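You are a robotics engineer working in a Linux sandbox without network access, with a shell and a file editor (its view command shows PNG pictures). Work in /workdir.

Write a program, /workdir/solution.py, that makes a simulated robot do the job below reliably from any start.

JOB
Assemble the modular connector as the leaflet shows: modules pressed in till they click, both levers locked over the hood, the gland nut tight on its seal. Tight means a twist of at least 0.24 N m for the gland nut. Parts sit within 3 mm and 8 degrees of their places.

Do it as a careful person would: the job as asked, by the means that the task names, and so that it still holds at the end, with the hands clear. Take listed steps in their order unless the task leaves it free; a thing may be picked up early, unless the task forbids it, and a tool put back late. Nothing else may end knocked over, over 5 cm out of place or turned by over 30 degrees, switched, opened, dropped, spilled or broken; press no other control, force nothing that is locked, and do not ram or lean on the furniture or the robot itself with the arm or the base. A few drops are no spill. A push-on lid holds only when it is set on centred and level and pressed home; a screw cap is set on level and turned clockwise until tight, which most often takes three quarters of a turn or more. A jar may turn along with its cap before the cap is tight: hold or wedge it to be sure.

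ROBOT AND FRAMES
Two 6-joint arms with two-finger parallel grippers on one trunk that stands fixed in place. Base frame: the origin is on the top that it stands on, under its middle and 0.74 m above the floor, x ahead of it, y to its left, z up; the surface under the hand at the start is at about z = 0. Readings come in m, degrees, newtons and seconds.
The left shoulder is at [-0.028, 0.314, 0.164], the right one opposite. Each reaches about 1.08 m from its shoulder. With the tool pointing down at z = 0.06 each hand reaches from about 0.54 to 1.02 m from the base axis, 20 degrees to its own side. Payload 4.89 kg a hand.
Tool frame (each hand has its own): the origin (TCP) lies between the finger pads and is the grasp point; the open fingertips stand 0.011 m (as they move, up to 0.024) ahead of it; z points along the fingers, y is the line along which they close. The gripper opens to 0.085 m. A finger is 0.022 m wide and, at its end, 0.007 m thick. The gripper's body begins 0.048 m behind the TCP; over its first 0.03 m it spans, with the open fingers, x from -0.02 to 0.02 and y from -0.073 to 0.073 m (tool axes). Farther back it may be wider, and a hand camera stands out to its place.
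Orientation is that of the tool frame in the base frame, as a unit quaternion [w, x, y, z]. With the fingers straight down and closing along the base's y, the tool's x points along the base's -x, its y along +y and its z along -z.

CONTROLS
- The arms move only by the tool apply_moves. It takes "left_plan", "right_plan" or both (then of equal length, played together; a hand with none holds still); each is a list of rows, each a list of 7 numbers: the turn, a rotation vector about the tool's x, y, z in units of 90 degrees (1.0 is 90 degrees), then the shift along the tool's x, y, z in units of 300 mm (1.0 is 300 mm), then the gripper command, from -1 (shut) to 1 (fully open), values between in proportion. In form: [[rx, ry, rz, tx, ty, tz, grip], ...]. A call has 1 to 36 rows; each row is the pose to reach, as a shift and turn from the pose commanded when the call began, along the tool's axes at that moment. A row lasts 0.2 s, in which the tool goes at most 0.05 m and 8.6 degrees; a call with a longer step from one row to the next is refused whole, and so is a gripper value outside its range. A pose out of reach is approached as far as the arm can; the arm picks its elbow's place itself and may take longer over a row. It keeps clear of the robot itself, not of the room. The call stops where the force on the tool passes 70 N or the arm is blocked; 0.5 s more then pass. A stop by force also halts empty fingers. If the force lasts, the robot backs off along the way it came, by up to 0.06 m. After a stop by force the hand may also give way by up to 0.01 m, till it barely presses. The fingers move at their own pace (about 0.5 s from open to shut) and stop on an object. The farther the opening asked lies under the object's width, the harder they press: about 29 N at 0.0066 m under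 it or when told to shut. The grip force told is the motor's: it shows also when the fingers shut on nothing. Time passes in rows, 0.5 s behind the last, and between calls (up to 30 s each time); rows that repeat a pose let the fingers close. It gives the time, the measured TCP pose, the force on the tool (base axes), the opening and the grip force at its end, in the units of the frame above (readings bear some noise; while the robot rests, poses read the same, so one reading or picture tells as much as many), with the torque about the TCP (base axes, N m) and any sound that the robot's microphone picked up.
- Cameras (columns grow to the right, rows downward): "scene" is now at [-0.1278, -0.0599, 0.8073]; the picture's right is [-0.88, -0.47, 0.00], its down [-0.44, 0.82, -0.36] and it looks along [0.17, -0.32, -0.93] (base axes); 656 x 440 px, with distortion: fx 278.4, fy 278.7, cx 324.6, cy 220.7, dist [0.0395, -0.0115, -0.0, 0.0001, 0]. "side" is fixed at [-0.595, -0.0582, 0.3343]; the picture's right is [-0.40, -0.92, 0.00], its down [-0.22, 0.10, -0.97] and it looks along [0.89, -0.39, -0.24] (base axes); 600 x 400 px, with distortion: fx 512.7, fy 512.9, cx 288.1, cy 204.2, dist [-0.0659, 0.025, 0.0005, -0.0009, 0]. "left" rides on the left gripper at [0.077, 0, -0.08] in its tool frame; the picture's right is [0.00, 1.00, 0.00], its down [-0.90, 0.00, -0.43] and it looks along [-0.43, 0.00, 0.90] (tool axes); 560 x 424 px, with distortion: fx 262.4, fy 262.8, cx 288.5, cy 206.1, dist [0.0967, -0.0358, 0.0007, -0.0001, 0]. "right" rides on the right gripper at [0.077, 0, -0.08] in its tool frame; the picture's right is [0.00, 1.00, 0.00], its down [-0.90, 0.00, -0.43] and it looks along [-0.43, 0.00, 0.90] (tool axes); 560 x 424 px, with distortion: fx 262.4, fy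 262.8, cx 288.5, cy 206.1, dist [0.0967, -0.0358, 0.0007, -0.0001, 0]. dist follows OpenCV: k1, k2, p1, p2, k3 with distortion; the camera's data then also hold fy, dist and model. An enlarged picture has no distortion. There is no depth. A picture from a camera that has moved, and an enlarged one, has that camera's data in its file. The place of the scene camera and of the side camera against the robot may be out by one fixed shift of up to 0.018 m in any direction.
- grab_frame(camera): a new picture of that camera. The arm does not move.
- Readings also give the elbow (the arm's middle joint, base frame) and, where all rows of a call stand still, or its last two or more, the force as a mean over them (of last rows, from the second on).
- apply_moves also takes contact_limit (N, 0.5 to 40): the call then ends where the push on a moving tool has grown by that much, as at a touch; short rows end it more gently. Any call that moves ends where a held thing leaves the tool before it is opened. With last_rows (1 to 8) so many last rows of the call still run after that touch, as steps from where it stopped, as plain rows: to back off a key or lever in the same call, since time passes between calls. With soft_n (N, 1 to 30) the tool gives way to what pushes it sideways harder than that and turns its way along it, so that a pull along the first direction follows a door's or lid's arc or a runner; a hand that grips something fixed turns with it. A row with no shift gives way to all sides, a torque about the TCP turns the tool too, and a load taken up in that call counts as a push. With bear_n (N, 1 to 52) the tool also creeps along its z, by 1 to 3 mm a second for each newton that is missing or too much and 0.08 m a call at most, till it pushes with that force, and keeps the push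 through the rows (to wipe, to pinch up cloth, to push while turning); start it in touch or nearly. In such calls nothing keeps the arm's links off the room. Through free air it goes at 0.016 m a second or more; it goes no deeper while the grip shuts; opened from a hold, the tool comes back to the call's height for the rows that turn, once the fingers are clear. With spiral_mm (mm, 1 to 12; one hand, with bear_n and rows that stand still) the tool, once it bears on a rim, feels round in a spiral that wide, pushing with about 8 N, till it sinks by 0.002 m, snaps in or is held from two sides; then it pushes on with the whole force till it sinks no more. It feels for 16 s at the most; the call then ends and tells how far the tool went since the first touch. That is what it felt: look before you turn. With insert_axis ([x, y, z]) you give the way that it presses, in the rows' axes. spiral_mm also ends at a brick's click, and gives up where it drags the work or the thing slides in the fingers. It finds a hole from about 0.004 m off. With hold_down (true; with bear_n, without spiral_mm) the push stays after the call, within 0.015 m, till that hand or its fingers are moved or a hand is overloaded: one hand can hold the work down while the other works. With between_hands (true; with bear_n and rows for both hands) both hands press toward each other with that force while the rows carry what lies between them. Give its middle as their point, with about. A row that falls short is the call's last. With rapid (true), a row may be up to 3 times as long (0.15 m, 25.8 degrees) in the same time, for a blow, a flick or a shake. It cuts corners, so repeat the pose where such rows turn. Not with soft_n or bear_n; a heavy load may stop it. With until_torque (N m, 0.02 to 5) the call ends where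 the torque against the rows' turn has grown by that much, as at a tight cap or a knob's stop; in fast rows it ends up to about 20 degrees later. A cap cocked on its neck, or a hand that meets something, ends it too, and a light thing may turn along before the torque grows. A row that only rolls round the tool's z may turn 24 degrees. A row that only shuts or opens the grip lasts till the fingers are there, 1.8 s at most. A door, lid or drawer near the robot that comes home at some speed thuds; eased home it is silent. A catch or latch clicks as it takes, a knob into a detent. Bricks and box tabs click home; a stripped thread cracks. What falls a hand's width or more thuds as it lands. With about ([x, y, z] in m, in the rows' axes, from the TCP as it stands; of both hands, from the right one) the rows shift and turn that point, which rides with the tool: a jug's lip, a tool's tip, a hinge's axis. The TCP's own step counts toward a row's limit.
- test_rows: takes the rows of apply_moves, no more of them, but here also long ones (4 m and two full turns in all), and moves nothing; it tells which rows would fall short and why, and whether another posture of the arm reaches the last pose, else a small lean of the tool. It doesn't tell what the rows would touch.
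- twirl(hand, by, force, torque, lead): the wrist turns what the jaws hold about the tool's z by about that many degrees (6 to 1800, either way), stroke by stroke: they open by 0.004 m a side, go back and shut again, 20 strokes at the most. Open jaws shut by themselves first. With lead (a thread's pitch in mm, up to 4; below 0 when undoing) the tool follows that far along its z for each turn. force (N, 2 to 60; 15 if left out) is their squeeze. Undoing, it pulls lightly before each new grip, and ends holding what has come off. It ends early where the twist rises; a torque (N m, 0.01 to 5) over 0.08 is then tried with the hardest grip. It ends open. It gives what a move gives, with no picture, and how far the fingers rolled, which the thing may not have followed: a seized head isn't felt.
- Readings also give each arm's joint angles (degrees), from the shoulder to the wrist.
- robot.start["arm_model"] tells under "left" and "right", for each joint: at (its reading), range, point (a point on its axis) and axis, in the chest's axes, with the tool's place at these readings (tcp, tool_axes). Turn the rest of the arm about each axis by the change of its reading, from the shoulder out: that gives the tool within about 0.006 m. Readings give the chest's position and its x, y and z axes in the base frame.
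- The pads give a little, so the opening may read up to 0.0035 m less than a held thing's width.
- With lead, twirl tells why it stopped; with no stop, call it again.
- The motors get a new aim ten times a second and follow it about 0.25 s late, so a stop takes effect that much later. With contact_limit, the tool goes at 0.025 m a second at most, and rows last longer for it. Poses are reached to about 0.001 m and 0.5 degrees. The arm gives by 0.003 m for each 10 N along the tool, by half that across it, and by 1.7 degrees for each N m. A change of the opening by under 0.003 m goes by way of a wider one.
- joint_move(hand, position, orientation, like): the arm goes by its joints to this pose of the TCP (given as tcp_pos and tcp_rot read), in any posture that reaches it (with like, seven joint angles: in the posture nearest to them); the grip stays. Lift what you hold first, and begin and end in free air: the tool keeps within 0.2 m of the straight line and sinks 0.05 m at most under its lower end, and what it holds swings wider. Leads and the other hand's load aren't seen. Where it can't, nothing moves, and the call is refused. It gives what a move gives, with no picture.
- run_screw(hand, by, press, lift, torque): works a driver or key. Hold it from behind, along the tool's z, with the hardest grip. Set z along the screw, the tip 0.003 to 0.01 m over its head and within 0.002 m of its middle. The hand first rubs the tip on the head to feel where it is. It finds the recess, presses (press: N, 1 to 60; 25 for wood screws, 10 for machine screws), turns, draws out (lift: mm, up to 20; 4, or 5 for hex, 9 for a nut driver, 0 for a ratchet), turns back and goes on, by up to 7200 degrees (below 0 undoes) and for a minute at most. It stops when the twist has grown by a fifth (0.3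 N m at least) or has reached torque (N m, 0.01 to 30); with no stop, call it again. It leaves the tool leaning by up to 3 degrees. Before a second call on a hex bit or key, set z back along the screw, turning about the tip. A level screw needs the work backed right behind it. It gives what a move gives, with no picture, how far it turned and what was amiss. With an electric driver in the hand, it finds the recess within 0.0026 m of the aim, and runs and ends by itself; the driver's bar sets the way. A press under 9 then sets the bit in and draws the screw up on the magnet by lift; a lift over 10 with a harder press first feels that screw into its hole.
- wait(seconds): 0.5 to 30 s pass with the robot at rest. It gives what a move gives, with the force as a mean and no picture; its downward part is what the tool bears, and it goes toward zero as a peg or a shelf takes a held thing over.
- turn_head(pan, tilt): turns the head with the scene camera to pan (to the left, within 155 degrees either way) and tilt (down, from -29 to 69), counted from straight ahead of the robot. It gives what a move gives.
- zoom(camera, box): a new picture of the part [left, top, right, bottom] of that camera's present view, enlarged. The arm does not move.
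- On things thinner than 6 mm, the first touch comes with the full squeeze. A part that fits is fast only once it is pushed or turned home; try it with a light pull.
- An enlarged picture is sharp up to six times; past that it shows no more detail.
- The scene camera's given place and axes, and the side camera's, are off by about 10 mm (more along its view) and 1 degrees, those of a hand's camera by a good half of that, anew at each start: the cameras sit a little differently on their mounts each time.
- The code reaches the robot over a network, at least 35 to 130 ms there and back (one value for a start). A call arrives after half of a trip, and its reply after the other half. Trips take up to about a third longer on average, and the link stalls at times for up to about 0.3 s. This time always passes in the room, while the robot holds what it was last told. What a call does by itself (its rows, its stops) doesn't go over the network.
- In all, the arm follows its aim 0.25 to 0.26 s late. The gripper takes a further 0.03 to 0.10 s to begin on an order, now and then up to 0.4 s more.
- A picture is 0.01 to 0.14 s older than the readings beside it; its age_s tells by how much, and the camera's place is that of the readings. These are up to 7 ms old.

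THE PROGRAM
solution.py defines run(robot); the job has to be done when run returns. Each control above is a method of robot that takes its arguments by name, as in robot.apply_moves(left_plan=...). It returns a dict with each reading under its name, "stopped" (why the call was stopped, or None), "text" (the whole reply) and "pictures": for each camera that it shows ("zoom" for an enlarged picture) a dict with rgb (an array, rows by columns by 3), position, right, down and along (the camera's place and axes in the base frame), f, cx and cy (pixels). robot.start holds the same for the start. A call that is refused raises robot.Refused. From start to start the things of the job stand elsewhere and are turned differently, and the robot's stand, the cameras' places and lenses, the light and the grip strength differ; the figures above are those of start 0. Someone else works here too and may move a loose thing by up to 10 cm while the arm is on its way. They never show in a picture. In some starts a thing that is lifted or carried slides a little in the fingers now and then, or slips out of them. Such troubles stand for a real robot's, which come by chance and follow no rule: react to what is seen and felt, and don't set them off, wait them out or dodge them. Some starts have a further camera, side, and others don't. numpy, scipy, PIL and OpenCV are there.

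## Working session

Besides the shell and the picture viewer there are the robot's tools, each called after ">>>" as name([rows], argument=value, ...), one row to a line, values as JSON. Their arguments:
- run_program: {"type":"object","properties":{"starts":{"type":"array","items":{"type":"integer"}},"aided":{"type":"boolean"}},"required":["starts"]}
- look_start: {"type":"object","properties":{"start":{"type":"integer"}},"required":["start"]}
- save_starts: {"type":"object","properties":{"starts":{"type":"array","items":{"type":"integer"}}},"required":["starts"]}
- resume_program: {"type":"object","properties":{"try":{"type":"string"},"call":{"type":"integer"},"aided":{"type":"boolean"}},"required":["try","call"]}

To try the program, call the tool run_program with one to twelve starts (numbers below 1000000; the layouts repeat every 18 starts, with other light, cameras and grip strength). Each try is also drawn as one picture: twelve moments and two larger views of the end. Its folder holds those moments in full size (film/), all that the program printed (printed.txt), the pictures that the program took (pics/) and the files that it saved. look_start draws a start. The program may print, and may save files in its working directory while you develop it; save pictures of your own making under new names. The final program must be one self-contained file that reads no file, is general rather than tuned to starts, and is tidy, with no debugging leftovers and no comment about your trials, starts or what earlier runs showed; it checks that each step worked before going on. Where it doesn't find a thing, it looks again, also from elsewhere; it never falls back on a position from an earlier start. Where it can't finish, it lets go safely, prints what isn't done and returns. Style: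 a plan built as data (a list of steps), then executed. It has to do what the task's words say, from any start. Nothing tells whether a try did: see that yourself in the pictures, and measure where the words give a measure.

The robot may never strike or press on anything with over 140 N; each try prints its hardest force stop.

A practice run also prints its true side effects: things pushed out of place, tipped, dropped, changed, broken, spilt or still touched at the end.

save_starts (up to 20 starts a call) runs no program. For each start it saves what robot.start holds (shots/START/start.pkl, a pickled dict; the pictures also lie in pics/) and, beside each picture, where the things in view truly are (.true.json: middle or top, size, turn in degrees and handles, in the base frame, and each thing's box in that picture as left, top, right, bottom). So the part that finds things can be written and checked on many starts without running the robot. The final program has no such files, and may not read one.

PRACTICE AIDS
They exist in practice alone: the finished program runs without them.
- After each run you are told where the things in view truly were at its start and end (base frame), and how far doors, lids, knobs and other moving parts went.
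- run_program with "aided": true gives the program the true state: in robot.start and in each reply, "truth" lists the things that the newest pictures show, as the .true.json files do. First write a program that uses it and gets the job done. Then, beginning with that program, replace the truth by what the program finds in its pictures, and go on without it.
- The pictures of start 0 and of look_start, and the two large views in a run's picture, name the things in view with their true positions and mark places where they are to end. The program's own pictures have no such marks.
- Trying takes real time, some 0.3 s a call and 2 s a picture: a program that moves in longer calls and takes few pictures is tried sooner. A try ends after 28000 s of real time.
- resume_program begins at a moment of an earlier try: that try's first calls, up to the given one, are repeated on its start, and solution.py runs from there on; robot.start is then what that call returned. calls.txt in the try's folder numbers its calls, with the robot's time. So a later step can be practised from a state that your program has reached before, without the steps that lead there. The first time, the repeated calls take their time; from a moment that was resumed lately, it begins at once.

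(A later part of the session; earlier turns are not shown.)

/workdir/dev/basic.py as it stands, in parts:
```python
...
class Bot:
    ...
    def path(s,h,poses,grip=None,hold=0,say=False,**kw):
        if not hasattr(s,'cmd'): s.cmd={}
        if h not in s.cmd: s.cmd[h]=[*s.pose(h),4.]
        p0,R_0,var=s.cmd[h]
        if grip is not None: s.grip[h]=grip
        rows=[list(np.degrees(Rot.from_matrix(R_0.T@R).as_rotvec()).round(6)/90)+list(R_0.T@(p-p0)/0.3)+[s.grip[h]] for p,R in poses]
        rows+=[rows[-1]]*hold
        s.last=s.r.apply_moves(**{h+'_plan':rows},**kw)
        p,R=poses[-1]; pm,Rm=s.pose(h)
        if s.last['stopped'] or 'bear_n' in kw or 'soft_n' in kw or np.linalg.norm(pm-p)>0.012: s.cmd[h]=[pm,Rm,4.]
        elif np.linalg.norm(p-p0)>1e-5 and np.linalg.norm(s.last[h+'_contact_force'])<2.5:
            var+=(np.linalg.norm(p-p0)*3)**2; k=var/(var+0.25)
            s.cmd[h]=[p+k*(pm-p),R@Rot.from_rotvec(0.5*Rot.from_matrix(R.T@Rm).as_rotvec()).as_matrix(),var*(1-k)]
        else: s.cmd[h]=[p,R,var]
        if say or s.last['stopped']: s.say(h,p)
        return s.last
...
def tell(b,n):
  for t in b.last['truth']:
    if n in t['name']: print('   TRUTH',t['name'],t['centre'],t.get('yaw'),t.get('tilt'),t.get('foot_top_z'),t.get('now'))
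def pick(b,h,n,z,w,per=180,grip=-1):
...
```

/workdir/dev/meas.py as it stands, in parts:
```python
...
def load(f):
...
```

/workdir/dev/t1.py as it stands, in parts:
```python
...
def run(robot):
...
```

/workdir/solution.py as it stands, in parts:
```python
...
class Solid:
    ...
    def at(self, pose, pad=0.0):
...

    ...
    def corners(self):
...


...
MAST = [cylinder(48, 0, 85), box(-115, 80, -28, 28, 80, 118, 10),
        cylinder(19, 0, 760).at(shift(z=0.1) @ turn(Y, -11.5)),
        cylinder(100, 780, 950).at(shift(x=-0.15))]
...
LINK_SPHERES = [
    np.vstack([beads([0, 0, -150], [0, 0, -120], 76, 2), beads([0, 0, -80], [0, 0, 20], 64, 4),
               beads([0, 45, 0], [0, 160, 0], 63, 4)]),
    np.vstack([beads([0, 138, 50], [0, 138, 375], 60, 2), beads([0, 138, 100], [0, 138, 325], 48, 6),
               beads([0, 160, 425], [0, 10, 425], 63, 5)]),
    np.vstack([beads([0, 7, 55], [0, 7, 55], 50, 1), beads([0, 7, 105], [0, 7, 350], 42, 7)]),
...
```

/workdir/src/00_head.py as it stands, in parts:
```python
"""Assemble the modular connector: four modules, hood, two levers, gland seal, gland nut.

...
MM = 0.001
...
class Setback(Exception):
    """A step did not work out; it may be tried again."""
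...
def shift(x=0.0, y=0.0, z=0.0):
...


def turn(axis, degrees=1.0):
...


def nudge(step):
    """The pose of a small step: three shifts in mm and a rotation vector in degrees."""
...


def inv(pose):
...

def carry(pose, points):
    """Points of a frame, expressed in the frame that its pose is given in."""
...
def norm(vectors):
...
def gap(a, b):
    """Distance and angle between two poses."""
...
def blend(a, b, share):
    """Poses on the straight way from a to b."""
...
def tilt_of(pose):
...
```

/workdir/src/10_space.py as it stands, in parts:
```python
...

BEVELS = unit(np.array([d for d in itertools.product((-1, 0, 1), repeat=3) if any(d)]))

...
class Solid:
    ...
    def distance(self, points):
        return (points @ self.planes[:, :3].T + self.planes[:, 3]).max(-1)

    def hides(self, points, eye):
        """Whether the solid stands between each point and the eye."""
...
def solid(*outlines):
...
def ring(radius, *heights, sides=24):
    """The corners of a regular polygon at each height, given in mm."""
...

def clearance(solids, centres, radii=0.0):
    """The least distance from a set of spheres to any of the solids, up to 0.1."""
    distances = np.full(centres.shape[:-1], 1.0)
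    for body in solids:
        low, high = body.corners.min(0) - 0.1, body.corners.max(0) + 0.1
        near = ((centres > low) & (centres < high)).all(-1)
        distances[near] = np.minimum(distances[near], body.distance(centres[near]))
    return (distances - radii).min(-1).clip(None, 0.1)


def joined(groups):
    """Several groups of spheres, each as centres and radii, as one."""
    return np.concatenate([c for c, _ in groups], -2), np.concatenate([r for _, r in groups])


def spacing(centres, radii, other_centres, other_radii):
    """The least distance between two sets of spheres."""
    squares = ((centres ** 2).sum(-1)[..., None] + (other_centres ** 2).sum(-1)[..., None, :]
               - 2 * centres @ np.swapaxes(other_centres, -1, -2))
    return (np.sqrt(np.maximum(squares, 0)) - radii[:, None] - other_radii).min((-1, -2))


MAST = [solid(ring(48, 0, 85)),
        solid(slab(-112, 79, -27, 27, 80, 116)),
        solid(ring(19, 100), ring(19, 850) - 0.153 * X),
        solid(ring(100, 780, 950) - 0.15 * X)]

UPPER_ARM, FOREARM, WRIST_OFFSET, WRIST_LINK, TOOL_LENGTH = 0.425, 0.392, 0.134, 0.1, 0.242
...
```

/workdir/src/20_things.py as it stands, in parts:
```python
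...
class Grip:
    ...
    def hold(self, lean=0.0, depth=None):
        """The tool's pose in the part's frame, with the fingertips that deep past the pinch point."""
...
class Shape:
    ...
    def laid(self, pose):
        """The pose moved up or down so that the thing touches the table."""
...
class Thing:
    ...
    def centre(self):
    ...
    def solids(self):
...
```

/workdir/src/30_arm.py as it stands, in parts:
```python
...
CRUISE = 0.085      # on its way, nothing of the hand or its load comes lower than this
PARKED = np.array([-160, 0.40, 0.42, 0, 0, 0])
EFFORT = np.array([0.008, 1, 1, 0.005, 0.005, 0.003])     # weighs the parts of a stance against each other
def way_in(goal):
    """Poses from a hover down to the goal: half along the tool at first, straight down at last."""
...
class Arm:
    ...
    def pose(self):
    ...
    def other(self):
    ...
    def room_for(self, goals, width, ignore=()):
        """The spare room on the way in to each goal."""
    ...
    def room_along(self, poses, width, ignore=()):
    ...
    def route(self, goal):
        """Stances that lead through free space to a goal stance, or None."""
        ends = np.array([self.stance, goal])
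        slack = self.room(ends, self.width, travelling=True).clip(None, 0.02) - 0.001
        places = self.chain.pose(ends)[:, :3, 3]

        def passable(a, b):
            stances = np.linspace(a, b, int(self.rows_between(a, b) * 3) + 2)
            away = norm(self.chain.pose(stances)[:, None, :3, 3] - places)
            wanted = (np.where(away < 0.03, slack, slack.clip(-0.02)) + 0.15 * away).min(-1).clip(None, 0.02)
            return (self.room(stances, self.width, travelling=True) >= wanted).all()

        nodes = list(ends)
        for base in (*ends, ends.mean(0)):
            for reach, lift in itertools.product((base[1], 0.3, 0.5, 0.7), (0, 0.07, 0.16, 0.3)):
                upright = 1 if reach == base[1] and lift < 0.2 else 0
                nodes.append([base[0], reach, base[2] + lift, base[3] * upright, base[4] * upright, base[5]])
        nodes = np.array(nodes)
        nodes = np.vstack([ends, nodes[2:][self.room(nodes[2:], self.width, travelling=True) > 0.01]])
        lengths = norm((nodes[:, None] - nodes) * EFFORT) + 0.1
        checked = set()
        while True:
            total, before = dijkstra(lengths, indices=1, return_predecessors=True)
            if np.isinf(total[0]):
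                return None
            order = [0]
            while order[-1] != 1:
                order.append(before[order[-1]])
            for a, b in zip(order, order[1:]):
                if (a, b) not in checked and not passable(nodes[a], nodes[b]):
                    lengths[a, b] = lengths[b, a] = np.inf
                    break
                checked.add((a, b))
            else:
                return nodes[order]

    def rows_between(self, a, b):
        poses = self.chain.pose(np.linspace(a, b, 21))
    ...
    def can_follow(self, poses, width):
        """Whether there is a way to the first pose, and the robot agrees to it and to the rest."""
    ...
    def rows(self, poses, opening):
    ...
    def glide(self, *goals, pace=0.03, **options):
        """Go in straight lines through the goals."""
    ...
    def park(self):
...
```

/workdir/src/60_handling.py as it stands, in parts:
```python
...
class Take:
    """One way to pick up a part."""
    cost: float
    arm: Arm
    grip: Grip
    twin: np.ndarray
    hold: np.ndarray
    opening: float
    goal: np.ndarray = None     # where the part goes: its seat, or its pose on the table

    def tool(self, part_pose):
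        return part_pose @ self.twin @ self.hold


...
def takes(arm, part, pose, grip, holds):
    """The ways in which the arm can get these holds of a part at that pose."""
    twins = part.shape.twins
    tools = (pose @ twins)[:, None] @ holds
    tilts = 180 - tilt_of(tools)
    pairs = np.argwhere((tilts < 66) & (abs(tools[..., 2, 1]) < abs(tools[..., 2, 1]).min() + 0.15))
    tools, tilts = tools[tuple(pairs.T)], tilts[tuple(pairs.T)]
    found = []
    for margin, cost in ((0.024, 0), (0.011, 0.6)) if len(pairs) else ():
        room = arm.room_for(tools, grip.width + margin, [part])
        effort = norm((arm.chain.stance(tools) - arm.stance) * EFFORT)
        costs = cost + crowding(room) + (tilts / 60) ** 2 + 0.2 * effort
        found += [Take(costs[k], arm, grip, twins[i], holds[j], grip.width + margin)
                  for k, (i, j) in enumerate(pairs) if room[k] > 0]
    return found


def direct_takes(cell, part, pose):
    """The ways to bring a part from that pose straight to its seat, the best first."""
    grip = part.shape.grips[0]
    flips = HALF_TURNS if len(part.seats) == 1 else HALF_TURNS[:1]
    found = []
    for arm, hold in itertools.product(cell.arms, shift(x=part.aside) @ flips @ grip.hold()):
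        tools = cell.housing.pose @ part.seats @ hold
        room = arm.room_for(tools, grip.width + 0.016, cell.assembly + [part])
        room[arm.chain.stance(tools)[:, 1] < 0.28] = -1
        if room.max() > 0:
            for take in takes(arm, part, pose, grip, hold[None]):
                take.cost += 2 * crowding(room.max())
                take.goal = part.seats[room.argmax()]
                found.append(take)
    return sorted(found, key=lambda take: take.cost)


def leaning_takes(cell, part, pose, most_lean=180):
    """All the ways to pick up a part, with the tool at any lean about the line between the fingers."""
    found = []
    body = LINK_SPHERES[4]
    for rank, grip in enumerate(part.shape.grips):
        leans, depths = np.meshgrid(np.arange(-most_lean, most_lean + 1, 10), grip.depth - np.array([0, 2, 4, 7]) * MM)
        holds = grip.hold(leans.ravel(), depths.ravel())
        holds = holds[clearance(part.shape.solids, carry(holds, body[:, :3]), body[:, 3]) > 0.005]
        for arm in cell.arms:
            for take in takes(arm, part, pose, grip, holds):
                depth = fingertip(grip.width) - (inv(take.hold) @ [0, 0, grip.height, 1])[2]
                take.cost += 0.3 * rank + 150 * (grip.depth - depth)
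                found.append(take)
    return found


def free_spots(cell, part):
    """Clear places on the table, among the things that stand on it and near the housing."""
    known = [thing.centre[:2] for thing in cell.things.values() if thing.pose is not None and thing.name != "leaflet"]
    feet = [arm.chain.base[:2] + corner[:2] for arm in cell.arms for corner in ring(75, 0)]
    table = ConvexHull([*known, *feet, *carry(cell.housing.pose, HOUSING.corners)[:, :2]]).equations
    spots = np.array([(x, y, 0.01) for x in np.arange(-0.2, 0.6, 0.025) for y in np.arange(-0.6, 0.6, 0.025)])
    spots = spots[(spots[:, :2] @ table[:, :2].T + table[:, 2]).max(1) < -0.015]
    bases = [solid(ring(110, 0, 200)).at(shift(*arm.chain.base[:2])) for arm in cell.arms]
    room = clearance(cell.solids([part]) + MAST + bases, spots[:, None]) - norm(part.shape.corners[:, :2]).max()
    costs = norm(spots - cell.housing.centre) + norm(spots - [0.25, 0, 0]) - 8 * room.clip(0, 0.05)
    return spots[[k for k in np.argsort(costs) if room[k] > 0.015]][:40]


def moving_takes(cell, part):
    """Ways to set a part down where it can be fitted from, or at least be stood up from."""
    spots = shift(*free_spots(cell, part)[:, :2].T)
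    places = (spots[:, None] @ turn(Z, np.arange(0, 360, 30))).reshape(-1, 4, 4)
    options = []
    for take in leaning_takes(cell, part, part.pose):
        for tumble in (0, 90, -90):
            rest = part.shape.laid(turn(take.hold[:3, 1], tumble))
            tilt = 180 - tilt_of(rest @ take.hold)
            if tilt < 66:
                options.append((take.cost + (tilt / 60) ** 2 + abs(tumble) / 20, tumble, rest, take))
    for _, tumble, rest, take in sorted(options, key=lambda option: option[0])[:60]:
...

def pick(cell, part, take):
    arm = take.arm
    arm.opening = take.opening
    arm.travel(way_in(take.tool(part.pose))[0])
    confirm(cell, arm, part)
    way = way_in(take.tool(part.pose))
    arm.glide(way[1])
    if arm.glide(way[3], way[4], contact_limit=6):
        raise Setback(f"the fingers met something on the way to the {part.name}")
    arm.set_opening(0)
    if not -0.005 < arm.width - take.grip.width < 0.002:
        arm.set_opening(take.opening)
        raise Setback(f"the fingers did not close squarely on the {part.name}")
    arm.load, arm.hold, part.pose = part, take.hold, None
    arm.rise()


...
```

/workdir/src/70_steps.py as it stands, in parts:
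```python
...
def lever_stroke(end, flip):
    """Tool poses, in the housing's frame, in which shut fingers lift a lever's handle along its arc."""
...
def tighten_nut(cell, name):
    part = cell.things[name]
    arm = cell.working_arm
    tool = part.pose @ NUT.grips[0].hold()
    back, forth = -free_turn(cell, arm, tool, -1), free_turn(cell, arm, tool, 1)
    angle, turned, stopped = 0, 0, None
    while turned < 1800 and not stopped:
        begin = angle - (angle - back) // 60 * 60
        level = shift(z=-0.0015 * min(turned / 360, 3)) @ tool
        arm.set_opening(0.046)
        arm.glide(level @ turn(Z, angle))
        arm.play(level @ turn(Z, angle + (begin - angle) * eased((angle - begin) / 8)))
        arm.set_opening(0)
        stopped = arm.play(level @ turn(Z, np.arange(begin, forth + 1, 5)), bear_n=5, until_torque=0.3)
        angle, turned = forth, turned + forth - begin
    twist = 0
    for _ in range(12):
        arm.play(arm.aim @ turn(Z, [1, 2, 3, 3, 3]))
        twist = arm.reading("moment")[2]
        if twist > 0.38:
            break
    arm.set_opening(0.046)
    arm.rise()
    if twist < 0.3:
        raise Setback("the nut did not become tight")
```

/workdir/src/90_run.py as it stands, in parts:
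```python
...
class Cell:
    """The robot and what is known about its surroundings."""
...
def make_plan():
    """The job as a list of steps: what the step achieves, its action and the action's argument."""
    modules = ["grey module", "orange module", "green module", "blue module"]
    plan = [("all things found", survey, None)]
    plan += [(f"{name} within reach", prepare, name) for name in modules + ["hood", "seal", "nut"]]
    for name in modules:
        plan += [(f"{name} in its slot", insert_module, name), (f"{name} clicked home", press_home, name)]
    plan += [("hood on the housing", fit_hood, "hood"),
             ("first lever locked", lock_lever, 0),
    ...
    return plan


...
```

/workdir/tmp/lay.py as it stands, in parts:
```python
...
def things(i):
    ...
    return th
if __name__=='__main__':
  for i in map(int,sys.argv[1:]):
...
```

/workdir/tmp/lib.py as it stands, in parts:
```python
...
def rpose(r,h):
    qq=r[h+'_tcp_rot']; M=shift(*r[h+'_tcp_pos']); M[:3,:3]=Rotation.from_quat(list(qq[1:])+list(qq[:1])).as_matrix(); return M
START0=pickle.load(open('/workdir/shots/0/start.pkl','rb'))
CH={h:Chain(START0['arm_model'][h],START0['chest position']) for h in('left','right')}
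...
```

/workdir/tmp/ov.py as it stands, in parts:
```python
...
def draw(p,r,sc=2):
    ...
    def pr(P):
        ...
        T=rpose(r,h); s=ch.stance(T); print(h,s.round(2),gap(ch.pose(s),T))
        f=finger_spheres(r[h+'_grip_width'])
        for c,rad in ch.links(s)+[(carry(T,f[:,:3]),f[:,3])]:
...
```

```bash
cd /workdir/tmp; cat > mock.py <<'EOF'
import lib,time
from lib import *
import lay
NAMES={'connector housing':'housing','connector hood':'hood','gland seal':'seal','gland nut':'nut','grey power module':'grey module','orange signal module':'orange module','green data module':'green module','blue air module':'blue module','leaflet':'leaflet','module board':'board'}
def layout(i):
    th={}
    for k in sorted(map(int,os.listdir('/workdir/shots')),reverse=True):
        if k%18==i: th.update(lay.things(k))
    out={}
    for n,t in th.items():
        if n not in NAMES: continue
        P=shift(*t['centre'][:2],t['foot_top_z'][0])@turn(Z,t['yaw'])
        if t['tilt']>45: P=shift(*t['centre'])@turn(Z,t['yaw'])@(turn(Y,90) if t['centre'][2]<0.01 else turn(X,90))@shift(z=-0.021)
        out[NAMES[n]]=P
    out.setdefault('leaflet',shift(-0.166,-0.05)@turn(Z,89)); out.setdefault('board',out['housing']@shift(-0.3 if i in(0,7,9) else -0.22,-0.05 if i in(0,7,9) else 0)); out.setdefault('seal',shift(0.1,0.05))
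    return out
class Mock:
    class Refused(Exception): pass
    def __init__(s,i,truth=None):
        s.start=pickle.load(open(f'/workdir/shots/{i if i!=13 else 31}/start.pkl','rb')); s.truth=truth or layout(i)
        s.T={h:rpose(s.start,h) for h in CH}; s.w={h:0.085 for h in CH}; s.t=0; s.calls=0; s.held=None; s.picks=[]; s.turned=0
    def reply(s,stopped=None):
        r={'stopped':stopped,'t':s.t,'text':''}
        for h,T in s.T.items():
            q=Rotation.from_matrix(T[:3,:3]).as_quat(); r.update({h+'_tcp_pos':T[:3,3].tolist(),h+'_tcp_rot':[q[3],*q[:3]],h+'_grip_width':s.w[h],h+'_contact_force':[0,0,0],h+'_moment':[0,0,0.4]})
        return r
    def test_rows(s,**k): return {'text':'every row is in reach'}
    def wait(s,**k): return s.reply()
    def apply_moves(s,left_plan=None,right_plan=None,**k):
        h='left' if left_plan else 'right'; rows=np.array(left_plan or right_plan); assert 1<=len(rows)<=36
        P=np.concatenate([s.T[h][None],s.T[h]@nudge(np.c_[rows[:,3:6]*300,rows[:,:3]*90])]); d,a=gap(P[:-1],P[1:])
        assert d.max()<=0.05 and (a.max()<=8.6 or a.max()<=24 and abs(rows[:,[0,1,3,4,5]]).max()<1e-6),(d.max(),a.max())
        s.T[h]=P[-1]; s.t+=0.2*len(rows)+0.7; s.calls+=1; w=(rows[-1,6]+1)*0.0425; st=None
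        if k.get('contact_limit')==7: s.T[h]=blend(P[-2],P[-1],-0.5); st='force'
        if 'until_torque' in k:
            s.turned+=a.sum(); st='torque' if s.turned>1100 else None
        if s.held and s.held[0]==h:
            s.truth[s.held[1]]=s.T[h]@s.held[2]
            if w>0.001: s.held=None; s.w[h]=w
        else:
            if w<0.001 and s.w[h]>0.001:
                tip=carry(s.T[h],np.array([[x,0,0.019] for x in(-0.009,0,0.009)]))
                for n,t in s.cell.things.items():
                    if t.shape.grips and clearance([b.at(s.truth[n]) for b in t.shape.solids],tip)<0.0:
                        rel=inv(s.T[h])@s.truth[n]; s.held=(h,n,rel); w=np.ptp(carry(rel,t.shape.solids[0].corners)[:,1]); s.picks.append(f'{h[0]}:{n.split()[0]}@{180-tilt_of(s.T[h]):.0f}')
            s.w[h]=w
        return s.reply(st)
def survey(cell,_=None):
    cell.robot.cell=cell
    for arm in cell.arms:
        if arm.pose[2,3]<0.34: arm.glide(shift(z=0.34-arm.pose[2,3])@arm.aim)
    for arm in cell.arms: arm.park()
    for n,t in cell.things.items(): t.pose=cell.robot.truth[n]; t.doubt=0.005
def inspect(cell,part,*a): part.pose=cell.robot.truth[part.name]; part.doubt=0.001
lib.survey=survey; lib.inspect=inspect; lib.confirm=lambda *a:None; lib.check_load=lambda *a:None; lib.print=lambda *a:None
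if __name__=='__main__':
  for i in map(int,sys.argv[1:]):
    m=Mock(i); t=time.time()
    try: run(m); e='ok'
    except Setback as x: e=x
    print(i,e,f'cpu {time.time()-t:.0f} sim {m.t:.0f} calls {m.calls}',' '.join(m.picks),flush=True)
EOF
OMP_NUM_THREADS=1 timeout 550 python3 mock.py $(seq 0 8) > m1.txt 2>&1 & OMP_NUM_THREADS=1 timeout 550 python3 mock.py $(seq 9 17) > m2.txt 2>&1; wait; cat m1.txt m2.txt
```

```text
0 the grey module did not enter its slot cpu 22 sim 137 calls 38 r:green@10 r:seal@10 l:grey@0
1 the grey module cannot be reached cpu 34 sim 140 calls 39 l:grey@40 l:blue@10 r:blue@40
2 the grey module did not enter its slot cpu 1 sim 81 calls 25 r:nut@30 r:grey@0
3 the grey module did not enter its slot cpu 13 sim 133 calls 38 l:grey@0 l:orange@0 r:grey@0
4 the left arm has no free way cpu 9 sim 123 calls 35 l:orange@0 l:green@0 l:hood@0
5 the grey module did not enter its slot cpu 15 sim 198 calls 58 l:grey@0 l:orange@0 l:orange@40 l:blue@0 r:grey@0
6 the grey module did not enter its slot cpu 1 sim 78 calls 26 r:blue@20 r:grey@0
7 the grey module cannot be reached cpu 71 sim 17 calls 3 
8 the fingers did not close squarely on the hood cpu 1 sim 39 calls 12 l:hood@10
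9 the nut could not be brought within reach cpu 32 sim 327 calls 103 l:green@10 r:green@40 r:blue@10 r:hood@0 r:nut@30 r:nut@10 r:nut@10 r:nut@10 r:nut@10
10 the grey module did not enter its slot cpu 16 sim 181 calls 53 l:grey@10 l:orange@0 l:green@0 r:grey@0
11 the left arm has no free way cpu 13 sim 117 calls 33 l:grey@0 l:orange@40 l:green@40
12 the orange module cannot be reached cpu 70 sim 19 calls 4 
13 the fingers did not close squarely on the orange module cpu 59 sim 43 calls 11 
14 the grey module did not enter its slot cpu 2 sim 116 calls 37 l:orange@10 r:nut@20 r:grey@0
15 the fingers did not close squarely on the blue module cpu 52 sim 63 calls 20 r:green@20
16 the grey module did not enter its slot cpu 14 sim 136 calls 40 l:grey@20 l:seal@30 r:grey@0
17 the grey module did not enter its slot cpu 1 sim 59 calls 17 l:grey@0
```

```bash
cd /workdir/tmp; python3 - <<'EOF'
s=open('mock.py').read()
s=s.replace("        if 'until_torque' in k:","        if k.get('bear_n') in(25,30): s.T[h]=shift(z=-0.025 if k['bear_n']==25 else -0.003)@s.T[h]\n        if 'until_torque' in k:")
s=s.replace("[[x,0,0.019] for x in(-0.009,0,0.009)]","[[x,0,0.021] for x in(-0.01,0,0.01)]").replace("w=np.ptp(carry(rel,t.shape.solids[0].corners)[:,1])","w=np.ptp(carry(rel,next(b for b in t.shape.solids if b.at(s.truth[n]).distance(tip).min()<0).corners)[:,1])")
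open('mock.py','w').write(s)
EOF
cat > d1.py <<'EOF'
from mock import *
for i,n in[(12,'orange module'),(7,'grey module'),(13,'orange module'),(9,'nut')]:
    m=Mock(i); cell=Cell(m); survey(cell); p=cell.things[n]; print(i,n,p.pose.round(3))
    t=time.time(); T=leaning_takes(cell,p,p.pose); print(len(T),time.time()-t)
    print(sorted({(k.arm.name[0],k.grip.width,round(180-tilt_of(k.tool(p.pose))),round(180-tilt_of(k.hold))) for k in T}))
    print(free_spots(cell,p)[:12,:2].round(2).tolist(), len(free_spots(cell,p)))
    for h in cell.arms: print([ (h.room_for(cell.housing.pose@p.seats@shift(x=p.aside)@f@p.shape.grips[0].hold(),0.046,cell.assembly)).round(3) for f in HALF_TURNS])
EOF
python3 d1.py
```

```text
12 orange module [[-0.     0.242 -0.97   0.287]
 [-0.    -0.97  -0.242 -0.16 ]
 [-1.     0.     0.     0.007]
 [ 0.     0.     0.     1.   ]]
226 0.22841119766235352
[('l', 0.03, 0, 90), ('l', 0.03, 10, 80), ('l', 0.03, 10, 100), ('l', 0.03, 20, 70), ('l', 0.03, 20, 110), ('l', 0.03, 30, 60), ('l', 0.03, 30, 120), ('l', 0.03, 40, 50), ('l', 0.03, 40, 130), ('l', 0.03, 50, 140), ('r', 0.03, 0, 90), ('r', 0.03, 10, 80), ('r', 0.03, 10, 100), ('r', 0.03, 20, 110), ('r', 0.03, 30, 120), ('r', 0.03, 40, 130), ('r', 0.03, 50, 140)]
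[[0.3, 0.08], [0.27, -0.1], [0.27, 0.08], [0.3, -0.1], [0.27, 0.1], [0.27, -0.12], [0.3, 0.05], [0.27, -0.15], [0.27, 0.05], [0.2, 0.23], [0.17, 0.23], [0.22, 0.23]] 40
[array([0.019]), array([0.019])]
[array([0.019]), array([0.019])]
7 grey module [[-0.276 -0.961  0.    -0.155]
 [ 0.961 -0.276  0.    -0.239]
 [ 0.     0.     1.     0.   ]
 [ 0.     0.     0.     1.   ]]
300 0.30530452728271484
[('l', 0.0146, 10, 10), ('l', 0.0146, 20, 20), ('l', 0.0146, 30, 30), ('l', 0.0146, 40, 40), ('l', 0.0146, 50, 50), ('l', 0.03, 10, 10), ('l', 0.03, 20, 20), ('l', 0.03, 30, 30), ('r', 0.0146, 0, 0), ('r', 0.0146, 10, 10), ('r', 0.0146, 20, 20), ('r', 0.0146, 30, 30), ('r', 0.0146, 40, 40), ('r', 0.0146, 50, 50), ('r', 0.0146, 60, 60), ('r', 0.03, 0, 0), ('r', 0.03, 10, 10), ('r', 0.03, 20, 20), ('r', 0.03, 30, 30), ('r', 0.03, 40, 40)]
[[0.2, 0.0], [0.22, 0.03], [0.17, -0.02], [0.17, 0.0], [0.2, 0.03], [0.15, 0.0], [0.15, -0.02], [0.17, 0.03], [0.22, 0.05], [0.12, -0.02], [0.2, 0.05], [0.15, 0.03]] 40
[array([0.022]), array([0.022])]
[array([-1.]), array([-1.])]
13 orange module [[ 0.    -0.934  0.358  0.434]
 [ 0.     0.358  0.934  0.402]
 [-1.     0.     0.     0.007]
 [ 0.     0.     0.     1.   ]]
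68 0.09527158737182617
[('l', 0.03, 0, 90), ('l', 0.03, 10, 80), ('l', 0.03, 10, 100), ('l', 0.03, 20, 70), ('l', 0.03, 20, 110), ('l', 0.03, 30, 120), ('l', 0.03, 40, 130), ('l', 0.03, 50, 140), ('r', 0.03, 10, 100), ('r', 0.03, 20, 110)]
[[0.25, 0.15], [0.27, 0.18], [0.12, 0.05], [0.22, 0.15], [0.22, 0.13], [0.12, 0.03], [0.12, -0.07], [0.1, 0.03], [0.15, -0.1], [0.25, 0.13], [0.1, -0.05], [0.3, 0.2]] 40
[array([0.018]), array([0.001])]
[array([0.069]), array([0.069])]
9 nut [[ 0.966  0.259  0.     0.157]
 [-0.259  0.966  0.    -0.523]
 [ 0.     0.     1.     0.   ]
 [ 0.     0.     0.     1.   ]]
43 0.08391952514648438
[('r', 0.03, 30, 30), ('r', 0.03, 40, 40), ('r', 0.03, 50, 50)]
[[0.12, -0.2], [0.17, -0.15], [0.15, -0.17], [0.15, 0.1], [0.17, 0.1], [0.1, -0.22], [0.12, -0.17], [0.12, 0.1], [0.17, 0.13], [0.2, 0.13], [0.15, 0.13], [0.1, -0.2]] 40
[array([ 0.031,  0.057, -1.   ,  0.057,  0.057,  0.057,  0.057,  0.057,
        0.055,  0.057,  0.043,  0.027]), array([ 0.057,  0.057,  0.055,  0.057,  0.043,  0.027,  0.031,  0.057,
       -1.   ,  0.057,  0.057,  0.057])]
[array([ 0.017,  0.012,  0.022,  0.025, -1.   ,  0.028,  0.017,  0.012,
        0.02 , -0.004, -0.005,  0.001]), array([ 0.017,  0.012,  0.02 , -0.004, -0.005,  0.001,  0.017,  0.012,
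        0.022,  0.025, -1.   ,  0.028])]
```

```bash
cd /workdir/tmp; python3 - <<'EOF'
s=open('/workdir/src/60_handling.py').read()
a=s.index('def leaning_takes'); b=s.index('def pick(')
s=s[:a]+'''def leaning_takes(cell, part, pose, most_lean=180):
    """The best way to pick up a part for each arm, grip and lean about the line between the fingers."""
    found = []
    body = LINK_SPHERES[4]
    for (rank, grip), lean in itertools.product(enumerate(part.shape.grips), range(-most_lean, most_lean + 1, 10)):
        holds = grip.hold(lean, grip.depth - np.array([0, 2, 4, 7]) * MM)
        holds = holds[clearance(part.shape.solids, carry(holds, body[:, :3]), body[:, 3]) > 0.005]
        for arm in cell.arms if len(holds) else ():
            options = takes(arm, part, pose, grip, holds)
            for take in options:
                take.cost += 0.3 * rank + 150 * gap(take.hold, grip.hold(lean))[0]
            found += sorted(options, key=lambda take: take.cost)[:1]
    return found


def free_spots(cell, part):
    """Clear places on the table, among the things that stand on it, the handiest first."""
    known = [thing.centre[:2] for thing in cell.things.values() if thing.pose is not None and thing.name != "leaflet"]
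    feet = [arm.chain.base[:2] + corner[:2] for arm in cell.arms for corner in ring(75, 0)]
    table = ConvexHull([*known, *feet, *carry(cell.housing.pose, HOUSING.corners)[:, :2]]).equations
    spots = np.array([(x, y, 0.01) for x in np.arange(-0.2, 0.6, 0.015) for y in np.arange(-0.6, 0.6, 0.015)])
    spots = spots[(spots[:, :2] @ table[:, :2].T + table[:, 2]).max(1) < -0.015]
    bases = [solid(ring(110, 0, 200)).at(shift(*arm.chain.base[:2])) for arm in cell.arms]
    room = clearance(cell.solids([part]) + MAST + bases, spots[:, None]) - norm(part.shape.corners[:, :2]).max()
    costs = 0.5 * norm(spots - cell.housing.centre) + norm(spots - [0.25, 0, 0]) - 8 * room.clip(0, 0.05)
    chosen = []
    for k in np.argsort(costs):
        if room[k] > 0.015 and len(chosen) < 12 and all(norm(spots[k] - spot) > 0.05 for spot in chosen):
            chosen.append(spots[k])
    return [shift(x, y) for x, y, _ in chosen]


def moving_takes(cell, part):
    """Ways to set a part down where it can be fitted from, or at least be stood up from."""
    options = []
    for take, tumble in itertools.product(leaning_takes(cell, part, part.pose), (0, 90, -90)):
        rest = part.shape.laid(turn(take.hold[:3, 1], tumble))
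        tilt = 180 - tilt_of(rest @ take.hold)
        if tilt < 66:
            options.append((take.cost + (tilt / 60) ** 2 + abs(tumble) / 30, tumble, rest, take))
    spots = free_spots(cell, part)

    def places(take, rest):
        for spot in spots:
            goals = spot @ turn(Z, np.arange(0, 360, 20)) @ rest
            room = take.arm.room_for(goals @ take.hold, take.opening, [part])
            yield from goals[[k for k in np.argsort(-room)[:3] if room[k] > 0.008]]

    def handy(goal, tumble):
        onward = leaning_takes(cell, part, goal, 50) if tumble else direct_takes(cell, part, goal)
        return any(take.room > 0.012 for take in onward)

    for _, tumble, rest, take in sorted(options, key=lambda option: option[0]):
        if agreed(take.arm, take.tool(part.pose), take.opening):
            for take.goal in places(take, rest):
                if handy(take.goal, tumble) and agreed(take.arm, take.goal @ take.hold, take.opening):
                    yield take


def agreed(arm, tool, opening):
    arm.other.park()
    return arm.can_follow(way_in(tool), opening)


def choose_take(cell, part):
    """The best way to go on with a part, and whether it leads straight to the seat."""
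    for take in direct_takes(cell, part, part.pose)[:12]:
        if (agreed(take.arm, take.tool(part.pose), take.opening)
                and agreed(take.arm, cell.housing.pose @ take.goal @ take.hold, take.grip.width + 0.016)):
            return take, True
    for take in moving_takes(cell, part):
        return take, False
    raise Setback(f"the {part.name} cannot be reached")


'''+s[b:]
s=s.replace("    opening: float\n","    opening: float\n    room: float\n").replace("grip.width + margin)\n                  for k","grip.width + margin, room[k])\n                  for k")
s=s.replace("                take.goal = part.seats[room.argmax()]","                take.goal, take.room = part.seats[room.argmax()], min(take.room, room.max() + 0.012)")
open('/workdir/src/60_handling.py','w').write(s)
EOF
cat > all.sh <<'EOF'
OMP_NUM_THREADS=1 timeout 550 python3 mock.py $(seq 0 8) > m1.txt 2>&1 & OMP_NUM_THREADS=1 timeout 550 python3 mock.py $(seq 9 17) > m2.txt 2>&1; wait; cat m1.txt m2.txt
EOF
bash all.sh
```

```text
0 the right arm has no free way cpu 7 sim 43 calls 11 r:green@10
1 ok cpu 16 sim 501 calls 173 l:grey@40 l:blue@10 l:blue@40 r:grey@0 r:orange@0 r:green@0 r:blue@0 r:hood@0 r:seal@0 r:nut@0 r:hood@0 r:seal@0 r:nut@0 r:hood@0 r:seal@0 r:nut@0 r:hood@0 r:seal@0 r:nut@0 r:hood@0 r:seal@0 r:nut@0
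2 ok cpu 2 sim 405 calls 150 r:nut@30 r:grey@0 r:orange@0 r:green@0 r:blue@0 r:hood@0 r:seal@0 r:nut@0 r:hood@0 r:seal@0 r:nut@0 r:hood@0 r:seal@0 r:nut@0 r:hood@0 r:seal@0 r:nut@0 r:hood@0 r:seal@0 r:nut@0
3 a lever cannot be reached cpu 16 sim 310 calls 110 l:grey@0 l:orange@0 r:grey@0 r:orange@0 r:green@0 r:blue@0 r:hood@0
4 the left arm has no free way cpu 6 sim 124 calls 36 l:orange@0 l:green@0 l:hood@0
5 ok cpu 14 sim 524 calls 182 l:grey@0 l:orange@0 l:orange@40 l:blue@0 r:grey@0 r:orange@0 r:green@0 r:blue@0 r:hood@0 r:seal@0 r:nut@0 r:hood@0 r:seal@0 r:nut@0 r:hood@0 r:seal@0 r:nut@0 r:hood@0 r:seal@0 r:nut@0 r:hood@0 r:seal@0 r:nut@0
6 the orange module could not be brought within reach cpu 192 sim 300 calls 92 r:blue@20 r:grey@0 r:orange@20 r:orange@20 r:orange@20 r:orange@20 r:orange@20
7 ok cpu 79 sim 533 calls 184 l:grey@20 r:hood@10 r:seal@0 l:grey@0 l:orange@0 l:green@0 l:blue@0 l:hood@0 l:seal@0 l:nut@0 l:hood@0 l:seal@0 l:nut@0 l:hood@0 l:seal@0 l:nut@0 l:hood@0 l:seal@0 l:nut@0 l:hood@0 l:seal@0 l:nut@0 l:hood@0 l:seal@0 l:nut@0
8 ok cpu 3 sim 439 calls 156 l:hood@10 l:grey@0 l:orange@0 l:green@0 l:blue@0 l:hood@0 r:seal@0 l:nut@0 l:hood@0 l:seal@0 l:nut@0 l:hood@0 l:seal@0 l:nut@0 l:hood@0 l:seal@0 l:nut@0 l:hood@0 l:seal@0 l:nut@0
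9 the left arm has no free way cpu 9 sim 71 calls 20 l:green@10 l:green@40
10 a lever cannot be reached cpu 15 sim 324 calls 118 l:grey@10 l:orange@0 l:green@0 r:grey@0 r:orange@0 r:green@0 r:blue@0 r:hood@0
11 the left arm has no free way cpu 10 sim 120 calls 35 l:grey@0 l:orange@40 l:green@40
12 ok cpu 23 sim 425 calls 159 r:orange@0 r:orange@40 r:grey@0 r:orange@0 r:green@0 r:blue@0 r:hood@0 r:seal@0 r:nut@0 r:hood@0 r:seal@0 r:nut@0 r:hood@0 r:seal@0 r:nut@0 r:hood@0 r:seal@0 r:nut@0 r:hood@0 r:seal@0 r:nut@0
```

```bash
cd /workdir/tmp; sed -i "s/                    if t.shape.grips and clearance/                    if t.shape.grips and (t.fitted is None or n=='nut') and clearance/; s/s.picks.append(f'{h\[0\]}:{n.split()\[0\]}@{180-tilt_of(s.T\[h\]):.0f}')/s.picks.append(f'{h[0]}:{n.split()[0]}@{180-tilt_of(s.T[h]):.0f}' if t.fitted is None else '.')/" mock.py
cat > d2.py <<'EOF'
from mock import *
import cProfile,pstats
np.set_printoptions(suppress=True,precision=3,linewidth=150)
old=Arm.route
def route(s,g):
    t=time.time(); r=old(s,g)
    if r is None:
        print('NOROUTE',s.name,s.load and s.load.name,s.stance,g,s.chain.pose(g)[:3,3],s.room(np.array([s.stance,g]),s.width,travelling=True),round(time.time()-t,1))
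        route.n+=1
        if route.n>3: raise Setback('x')
    return r
Arm.route=route
for i in map(int,sys.argv[1:]):
    route.n=0; m=Mock(i); pr=cProfile.Profile(); pr.enable()
    try: run(m)
    except Setback as e: print(i,e,m.picks)
    pr.disable()
pstats.Stats(pr).sort_stats('tottime').print_stats(12)
EOF
OMP_NUM_THREADS=1 timeout 500 python3 d2.py 0 4 9 11 3 10 7 6 2>&1 | cut -c1-220
```

```text
NOROUTE right green module [85.113  0.285  0.21  -8.758 -4.846 28.742] [ 63.683   0.51    0.21    8.086  -5.903 144.101] [0.173 0.055 0.135] [0.016 0.016] 2.2
0 the right arm has no free way ['r:green@10']
NOROUTE left hood [ 89.771   0.275   0.207  -0.      0.    -34.229] [  73.453    0.539    0.207    0.       0.    -126.547] [ 0.085 -0.135  0.129] [0.018 0.018] 1.5
4 the left arm has no free way ['l:orange@0', 'l:green@0', 'l:hood@0']
NOROUTE left green module [ 91.732   0.696   0.131  17.26  -36.663 -62.51 ] [ 84.332   0.273   0.12   -6.713 -49.667  81.223] [0.139 0.135 0.128] [0.016 0.018] 1.0
9 the left arm has no free way ['l:green@10', 'l:green@40']
NOROUTE left green module [ 78.939   0.286   0.133  34.15  -22.233 -29.153] [ 85.397   0.653   0.12   34.618 -38.641 137.868] [ 0.121 -0.123  0.128] [0.017 0.018] 0.9
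11 the left arm has no free way ['l:grey@0', 'l:orange@40', 'l:green@40']
NOROUTE left None [-160.      0.4     0.42   -0.      0.     -0.  ] [ -33.307    0.218    0.23    14.592    3.513 -166.757] [0.273 0.382 0.16 ] [ 0.076 -0.002] 0.5
3 a lever cannot be reached ['l:grey@0', 'l:orange@0', 'r:grey@0', 'r:orange@0', 'r:green@0', 'r:blue@0', 'r:hood@0']
10 a lever cannot be reached ['l:grey@10', 'l:orange@0', 'l:green@0', 'r:grey@0', 'r:orange@0', 'r:green@0', 'r:blue@0', 'r:hood@0']
NOROUTE right None [-160.      0.4     0.42   -0.      0.     -0.  ] [111.453   0.247   0.213  -0.     -0.      5.453] [-0.155 -0.239  0.135] [0.055 0.059] 5.4
NOROUTE right None [-160.      0.4     0.42   -0.      0.     -0.  ] [110.499   0.297   0.209   9.97    0.78    4.431] [-0.158 -0.229  0.135] [0.055 0.057] 5.4
NOROUTE right None [-160.      0.4     0.42   -0.      0.     -0.  ] [109.837   0.346   0.198  19.959   1.312   3.607] [-0.161 -0.219  0.135] [0.055 0.056] 5.4
NOROUTE right None [-160.      0.4     0.42   -0.      0.     -0.  ] [111.453   0.247   0.213  -0.      0.    -84.547] [-0.155 -0.239  0.135] [0.055 0.059] 5.6
7 x []
NOROUTE left None [-160.      0.4     0.42   -0.      0.     -0.  ] [76.67   0.669  0.213 -0.    -0.     1.67 ] [ 0.084 -0.262  0.135] [0.076 0.026] 6.5
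NOROUTE left None [-160.      0.4     0.42   -0.      0.     -0.  ] [76.65   0.677  0.213 -0.    -0.     1.65 ] [ 0.086 -0.27   0.135] [0.076 0.02 ] 5.8
NOROUTE left None [-160.      0.4     0.42   -0.      0.     -0.  ] [76.67   0.669  0.213 -0.    -0.     1.67 ] [ 0.084 -0.262  0.135] [0.076 0.026] 6.4
NOROUTE left None [-160.      0.4     0.42   -0.      0.     -0.  ] [76.65   0.677  0.213 -0.    -0.     1.65 ] [ 0.086 -0.27   0.135] [0.076 0.02 ] 5.8
6 x ['r:blue@20', 'r:grey@0']
         7163854 function calls (7162417 primitive calls) in 26.220 seconds

   Ordered by: internal time
   List reduced from 383 to 12 due to restriction <12>

   ncalls  tottime  percall  cumtime  percall filename:lineno(function)
     3815    7.699    0.002   13.289    0.003 /workdir/src/10_space.py:50(clearance)
   274334    5.991    0.000    5.991    0.000 {method 'reduce' of 'numpy.ufunc' objects}
     5580    5.299    0.001    5.953    0.001 /workdir/src/10_space.py:65(spacing)
    59225    0.726    0.000    1.235    0.000 /workdir/src/00_head.py:33(turn)
    62253    0.391    0.000    0.474    0.000 /workdir/src/00_head.py:52(carry)
     8604    0.354    0.000    2.435    0.000 /workdir/src/10_space.py:150(frames)
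     1874    0.338    0.000   23.401    0.012 /workdir/src/30_arm.py:62(room)
    10478    0.245    0.000    0.312    0.000 /workdir/src/10_space.py:133(bends)
    49163    0.189    0.000    0.361    0.000 /workdir/src/10_space.py:17(distance)
```

```bash
cd /workdir/tmp; python3 - <<'EOF'
s=open('/workdir/src/10_space.py').read()
s=s.replace("return (points @ self.planes[:, :3].T + self.planes[:, 3]).max(-1)\n\n    def hides","return (self.planes[:, :3] @ points.T + self.planes[:, 3:]).max(0)\n\n    def hides")
a=s.index('def clearance'); b=s.index('def joined')
s=s[:a]+'''def clearance(solids, centres, radii=0.0):
    """The least distance from a set of spheres to any of the solids, up to AMPLE."""
    points = centres.reshape(-1, 3)
    x, y, z = points.T.copy()
    sizes = np.broadcast_to(radii, centres.shape[:-1]).ravel()
    distances = sizes + AMPLE
    for body in solids:
        low, high = body.corners.min(0), body.corners.max(0)
        outside = np.max([low[0] - x, x - high[0], low[1] - y, y - high[1], low[2] - z, z - high[2]], 0)
        near = np.flatnonzero(outside < distances + 0.01)
        distances[near] = np.minimum(distances[near], body.distance(points[near]))
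    return (distances - sizes).reshape(centres.shape[:-1]).min(-1)


'''+s[b:]
a=s.index('def spacing'); b=s.index('MAST = ')
s=s[:a]+'''def spacing(centres, radii, other_centres, other_radii):
    """The least distance between two sets of spheres."""
    def lifted(points, order):
        columns = [(points ** 2).sum(-1, keepdims=True), np.ones_like(points[..., :1])][::order]
        return np.concatenate([points * (1 if order > 0 else -2), *columns], -1, dtype=np.float32)

    distances = np.sqrt(abs(lifted(centres, 1) @ np.swapaxes(lifted(other_centres, -1), -1, -2)))
    distances -= np.add.outer(radii, other_radii, dtype=np.float32)
    return distances.min((-1, -2))


'''+s[b:]
s=s.replace("BEVELS = ","AMPLE = 0.05\nBEVELS = ")
open('/workdir/src/10_space.py','w').write(s)
s=open('/workdir/src/30_arm.py').read()
s=s.replace("travelling=True).clip(None, 0.02) - 0.001","travelling=True).clip(None, LEEWAY) - 0.002").replace("+ 0.15 * away).min(-1).clip(None, 0.02)","+ 0.08 * away).min(-1).clip(None, LEEWAY)")
s=s.replace("PARKED = ","LEEWAY = 0.012      # spare room kept on the way\nPARKED = ")
s=s.replace('''        nodes = np.array(nodes)
''','''        scatter = np.random.default_rng(0).normal(0, [12, 0.08, 0.05, 8, 8, 30], (12, 2, 6))
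        nodes = np.vstack([nodes, *(ends + [0, 0, 0.06, 0, 0, 0] + scatter)])
''').replace("travelling=True) > 0.01]])","travelling=True) > LEEWAY]])")
s=s.replace('''        while True:
            total''','''        for _ in range(150):
            total''').replace("            if np.isinf(total[0]):\n                return None","            if np.isinf(total[0]):\n                break").replace("                return nodes[order]\n","                return nodes[order]\n        return None\n")
open('/workdir/src/30_arm.py','w').write(s)
EOF
cat > d3.py <<'EOF'
from mock import *
np.set_printoptions(suppress=True,precision=3,linewidth=150)
for i in range(18):
    m=Mock(i); cell=Cell(m); survey(cell)
    for t in cell.things.values():
        if t.shape.grips: t.pose=None
    print(i,[np.array([[a.room_along(cell.housing.pose@lever_stroke(e,f),0,cell.assembly) for f in HALF_TURNS] for e in HALF_TURNS]).ravel() for a in cell.arms])
EOF
python3 d3.py; bash all.sh
```

```text
0 [array([0.043, 0.043, 0.036, 0.036]), array([-0.01 ,  0.024, -1.   , -1.   ])]
1 [array([-1.   , -1.   , -0.01 ,  0.023]), array([0.036, 0.036, 0.029, 0.029])]
2 [array([ 0.034,  0.034, -1.   , -1.   ]), array([ 0.034,  0.034,  0.008, -0.008])]
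3 [array([-1.   , -1.   , -0.019,  0.011]), array([ 0.043,  0.043, -1.   , -1.   ])]
4 [array([ 0.043,  0.013, -1.   , -1.   ]), array([-0.039, -0.039,  0.031,  0.031])]
5 [array([0.031, 0.031, 0.008, 0.038]), array([0.032, 0.032, 0.043, 0.043])]
6 [array([-1.   , -1.   ,  0.016,  0.016]), array([0.028, 0.028, 0.016, 0.016])]
7 [array([0.043, 0.043, 0.022, 0.022]), array([ 0.001, -1.   , -1.   , -1.   ])]
8 [array([-1.   , -1.   ,  0.022,  0.022]), array([0.028, 0.028, 0.022, 0.022])]
9 [array([-1.   , -1.   ,  0.038,  0.038]), array([ 0.032,  0.043, -1.   , -1.   ])]
10 [array([-1.   , -1.   , -0.034, -0.001]), array([ 0.043,  0.043, -1.   , -1.   ])]
11 [array([-1.   , -1.   , -0.01 ,  0.021]), array([0.036, 0.036, 0.021, 0.021])]
12 [array([-1.   , -1.   ,  0.018,  0.018]), array([0.029, 0.029, 0.018, 0.018])]
13 [array([-1.   , -1.   ,  0.031,  0.043]), array([0.033, 0.033, 0.043, 0.043])]
14 [array([ 0.043,  0.043, -1.   , -1.   ]), array([0.043, 0.043, 0.021, 0.021])]
15 [array([-1.   , -1.   ,  0.011,  0.007]), array([-0.024, -0.057,  0.011,  0.007])]
16 [array([ 0.014, -0.009, -1.   , -1.   ]), array([-0.069, -0.069,  0.022,  0.022])]
17 [array([-1.   , -1.   ,  0.025,  0.025]), array([0.03 , 0.03 , 0.025, 0.025])]
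0 the grey module could not be brought within reach cpu 64 sim 284 calls 86 r:green@10 r:seal@10 r:grey@10 r:grey@10 r:grey@10 r:grey@10 r:grey@10
1 ok cpu 6 sim 485 calls 173 l:grey@40 l:blue@10 l:blue@40 r:grey@0 r:orange@0 r:green@0 r:blue@0 r:hood@0 r:seal@0 r:nut@0 . . . .
2 ok cpu 1 sim 403 calls 151 r:nut@30 r:grey@0 r:orange@0 r:green@0 r:blue@0 r:hood@0 r:seal@0 r:nut@0 . . . .
3 the grey module could not be brought within reach cpu 46 sim 191 calls 62 l:grey@0 l:grey@0 l:grey@0 l:grey@0 l:grey@0
4 the hood cannot be reached cpu 15 sim 102 calls 30 l:orange@0 l:green@0
5 ok cpu 7 sim 511 calls 183 l:grey@0 l:orange@0 l:orange@40 l:blue@0 r:grey@0 r:orange@0 r:green@0 r:blue@0 r:hood@0 r:seal@0 r:nut@0 . . . .
6 ok cpu 2 sim 503 calls 167 r:blue@20 l:grey@0 l:orange@0 r:green@0 l:blue@0 r:hood@0 l:seal@0 r:nut@0 . . . .
7 the grey module could not be brought within reach cpu 25 sim 202 calls 61 r:grey@0 r:grey@10 r:grey@10 r:grey@10 r:grey@10
8 the hood cannot be reached cpu 1 sim 22 calls 6 
9 the left arm has no free way cpu 7 sim 118 calls 35 l:green@10 l:green@30 l:blue@10
10 the grey module could not be brought within reach cpu 51 sim 209 calls 66 l:grey@10 l:grey@0 l:grey@0 l:grey@0 l:grey@0
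11 ok cpu 17 sim 519 calls 186 l:grey@0 l:orange@40 l:green@40 r:green@0 r:grey@0 r:orange@0 r:green@0 r:blue@0 r:hood@0 r:seal@0 r:nut@0 . . . .
12 ok cpu 2 sim 401 calls 150 l:orange@30 r:grey@0 r:orange@0 r:green@0 r:blue@0 r:hood@0 r:seal@0 r:nut@0 . . . .
13 ok cpu 7 sim 519 calls 185 l:orange@0 l:orange@40 l:green@10 l:blue@0 r:grey@0 r:orange@0 r:green@0 r:blue@0 r:hood@0 r:seal@0 r:nut@0 . . . .
14 ok cpu 2 sim 455 calls 167 l:orange@10 r:nut@20 r:grey@0 r:orange@0 r:green@0 r:blue@0 r:hood@0 r:seal@0 r:nut@0 . . . .
15 the fingers did not close squarely on the blue module cpu 1 sim 82 calls 24 l:green@0
16 the seal could not be brought within reach cpu 53 sim 261 calls 77 l:grey@20 l:seal@30 l:seal@0 l:seal@0 l:seal@0 l:seal@0
17 ok cpu 1 sim 419 calls 148 l:grey@0 l:orange@0 l:green@0 l:blue@0 r:hood@0 r:seal@0 l:nut@0 . . . .
```

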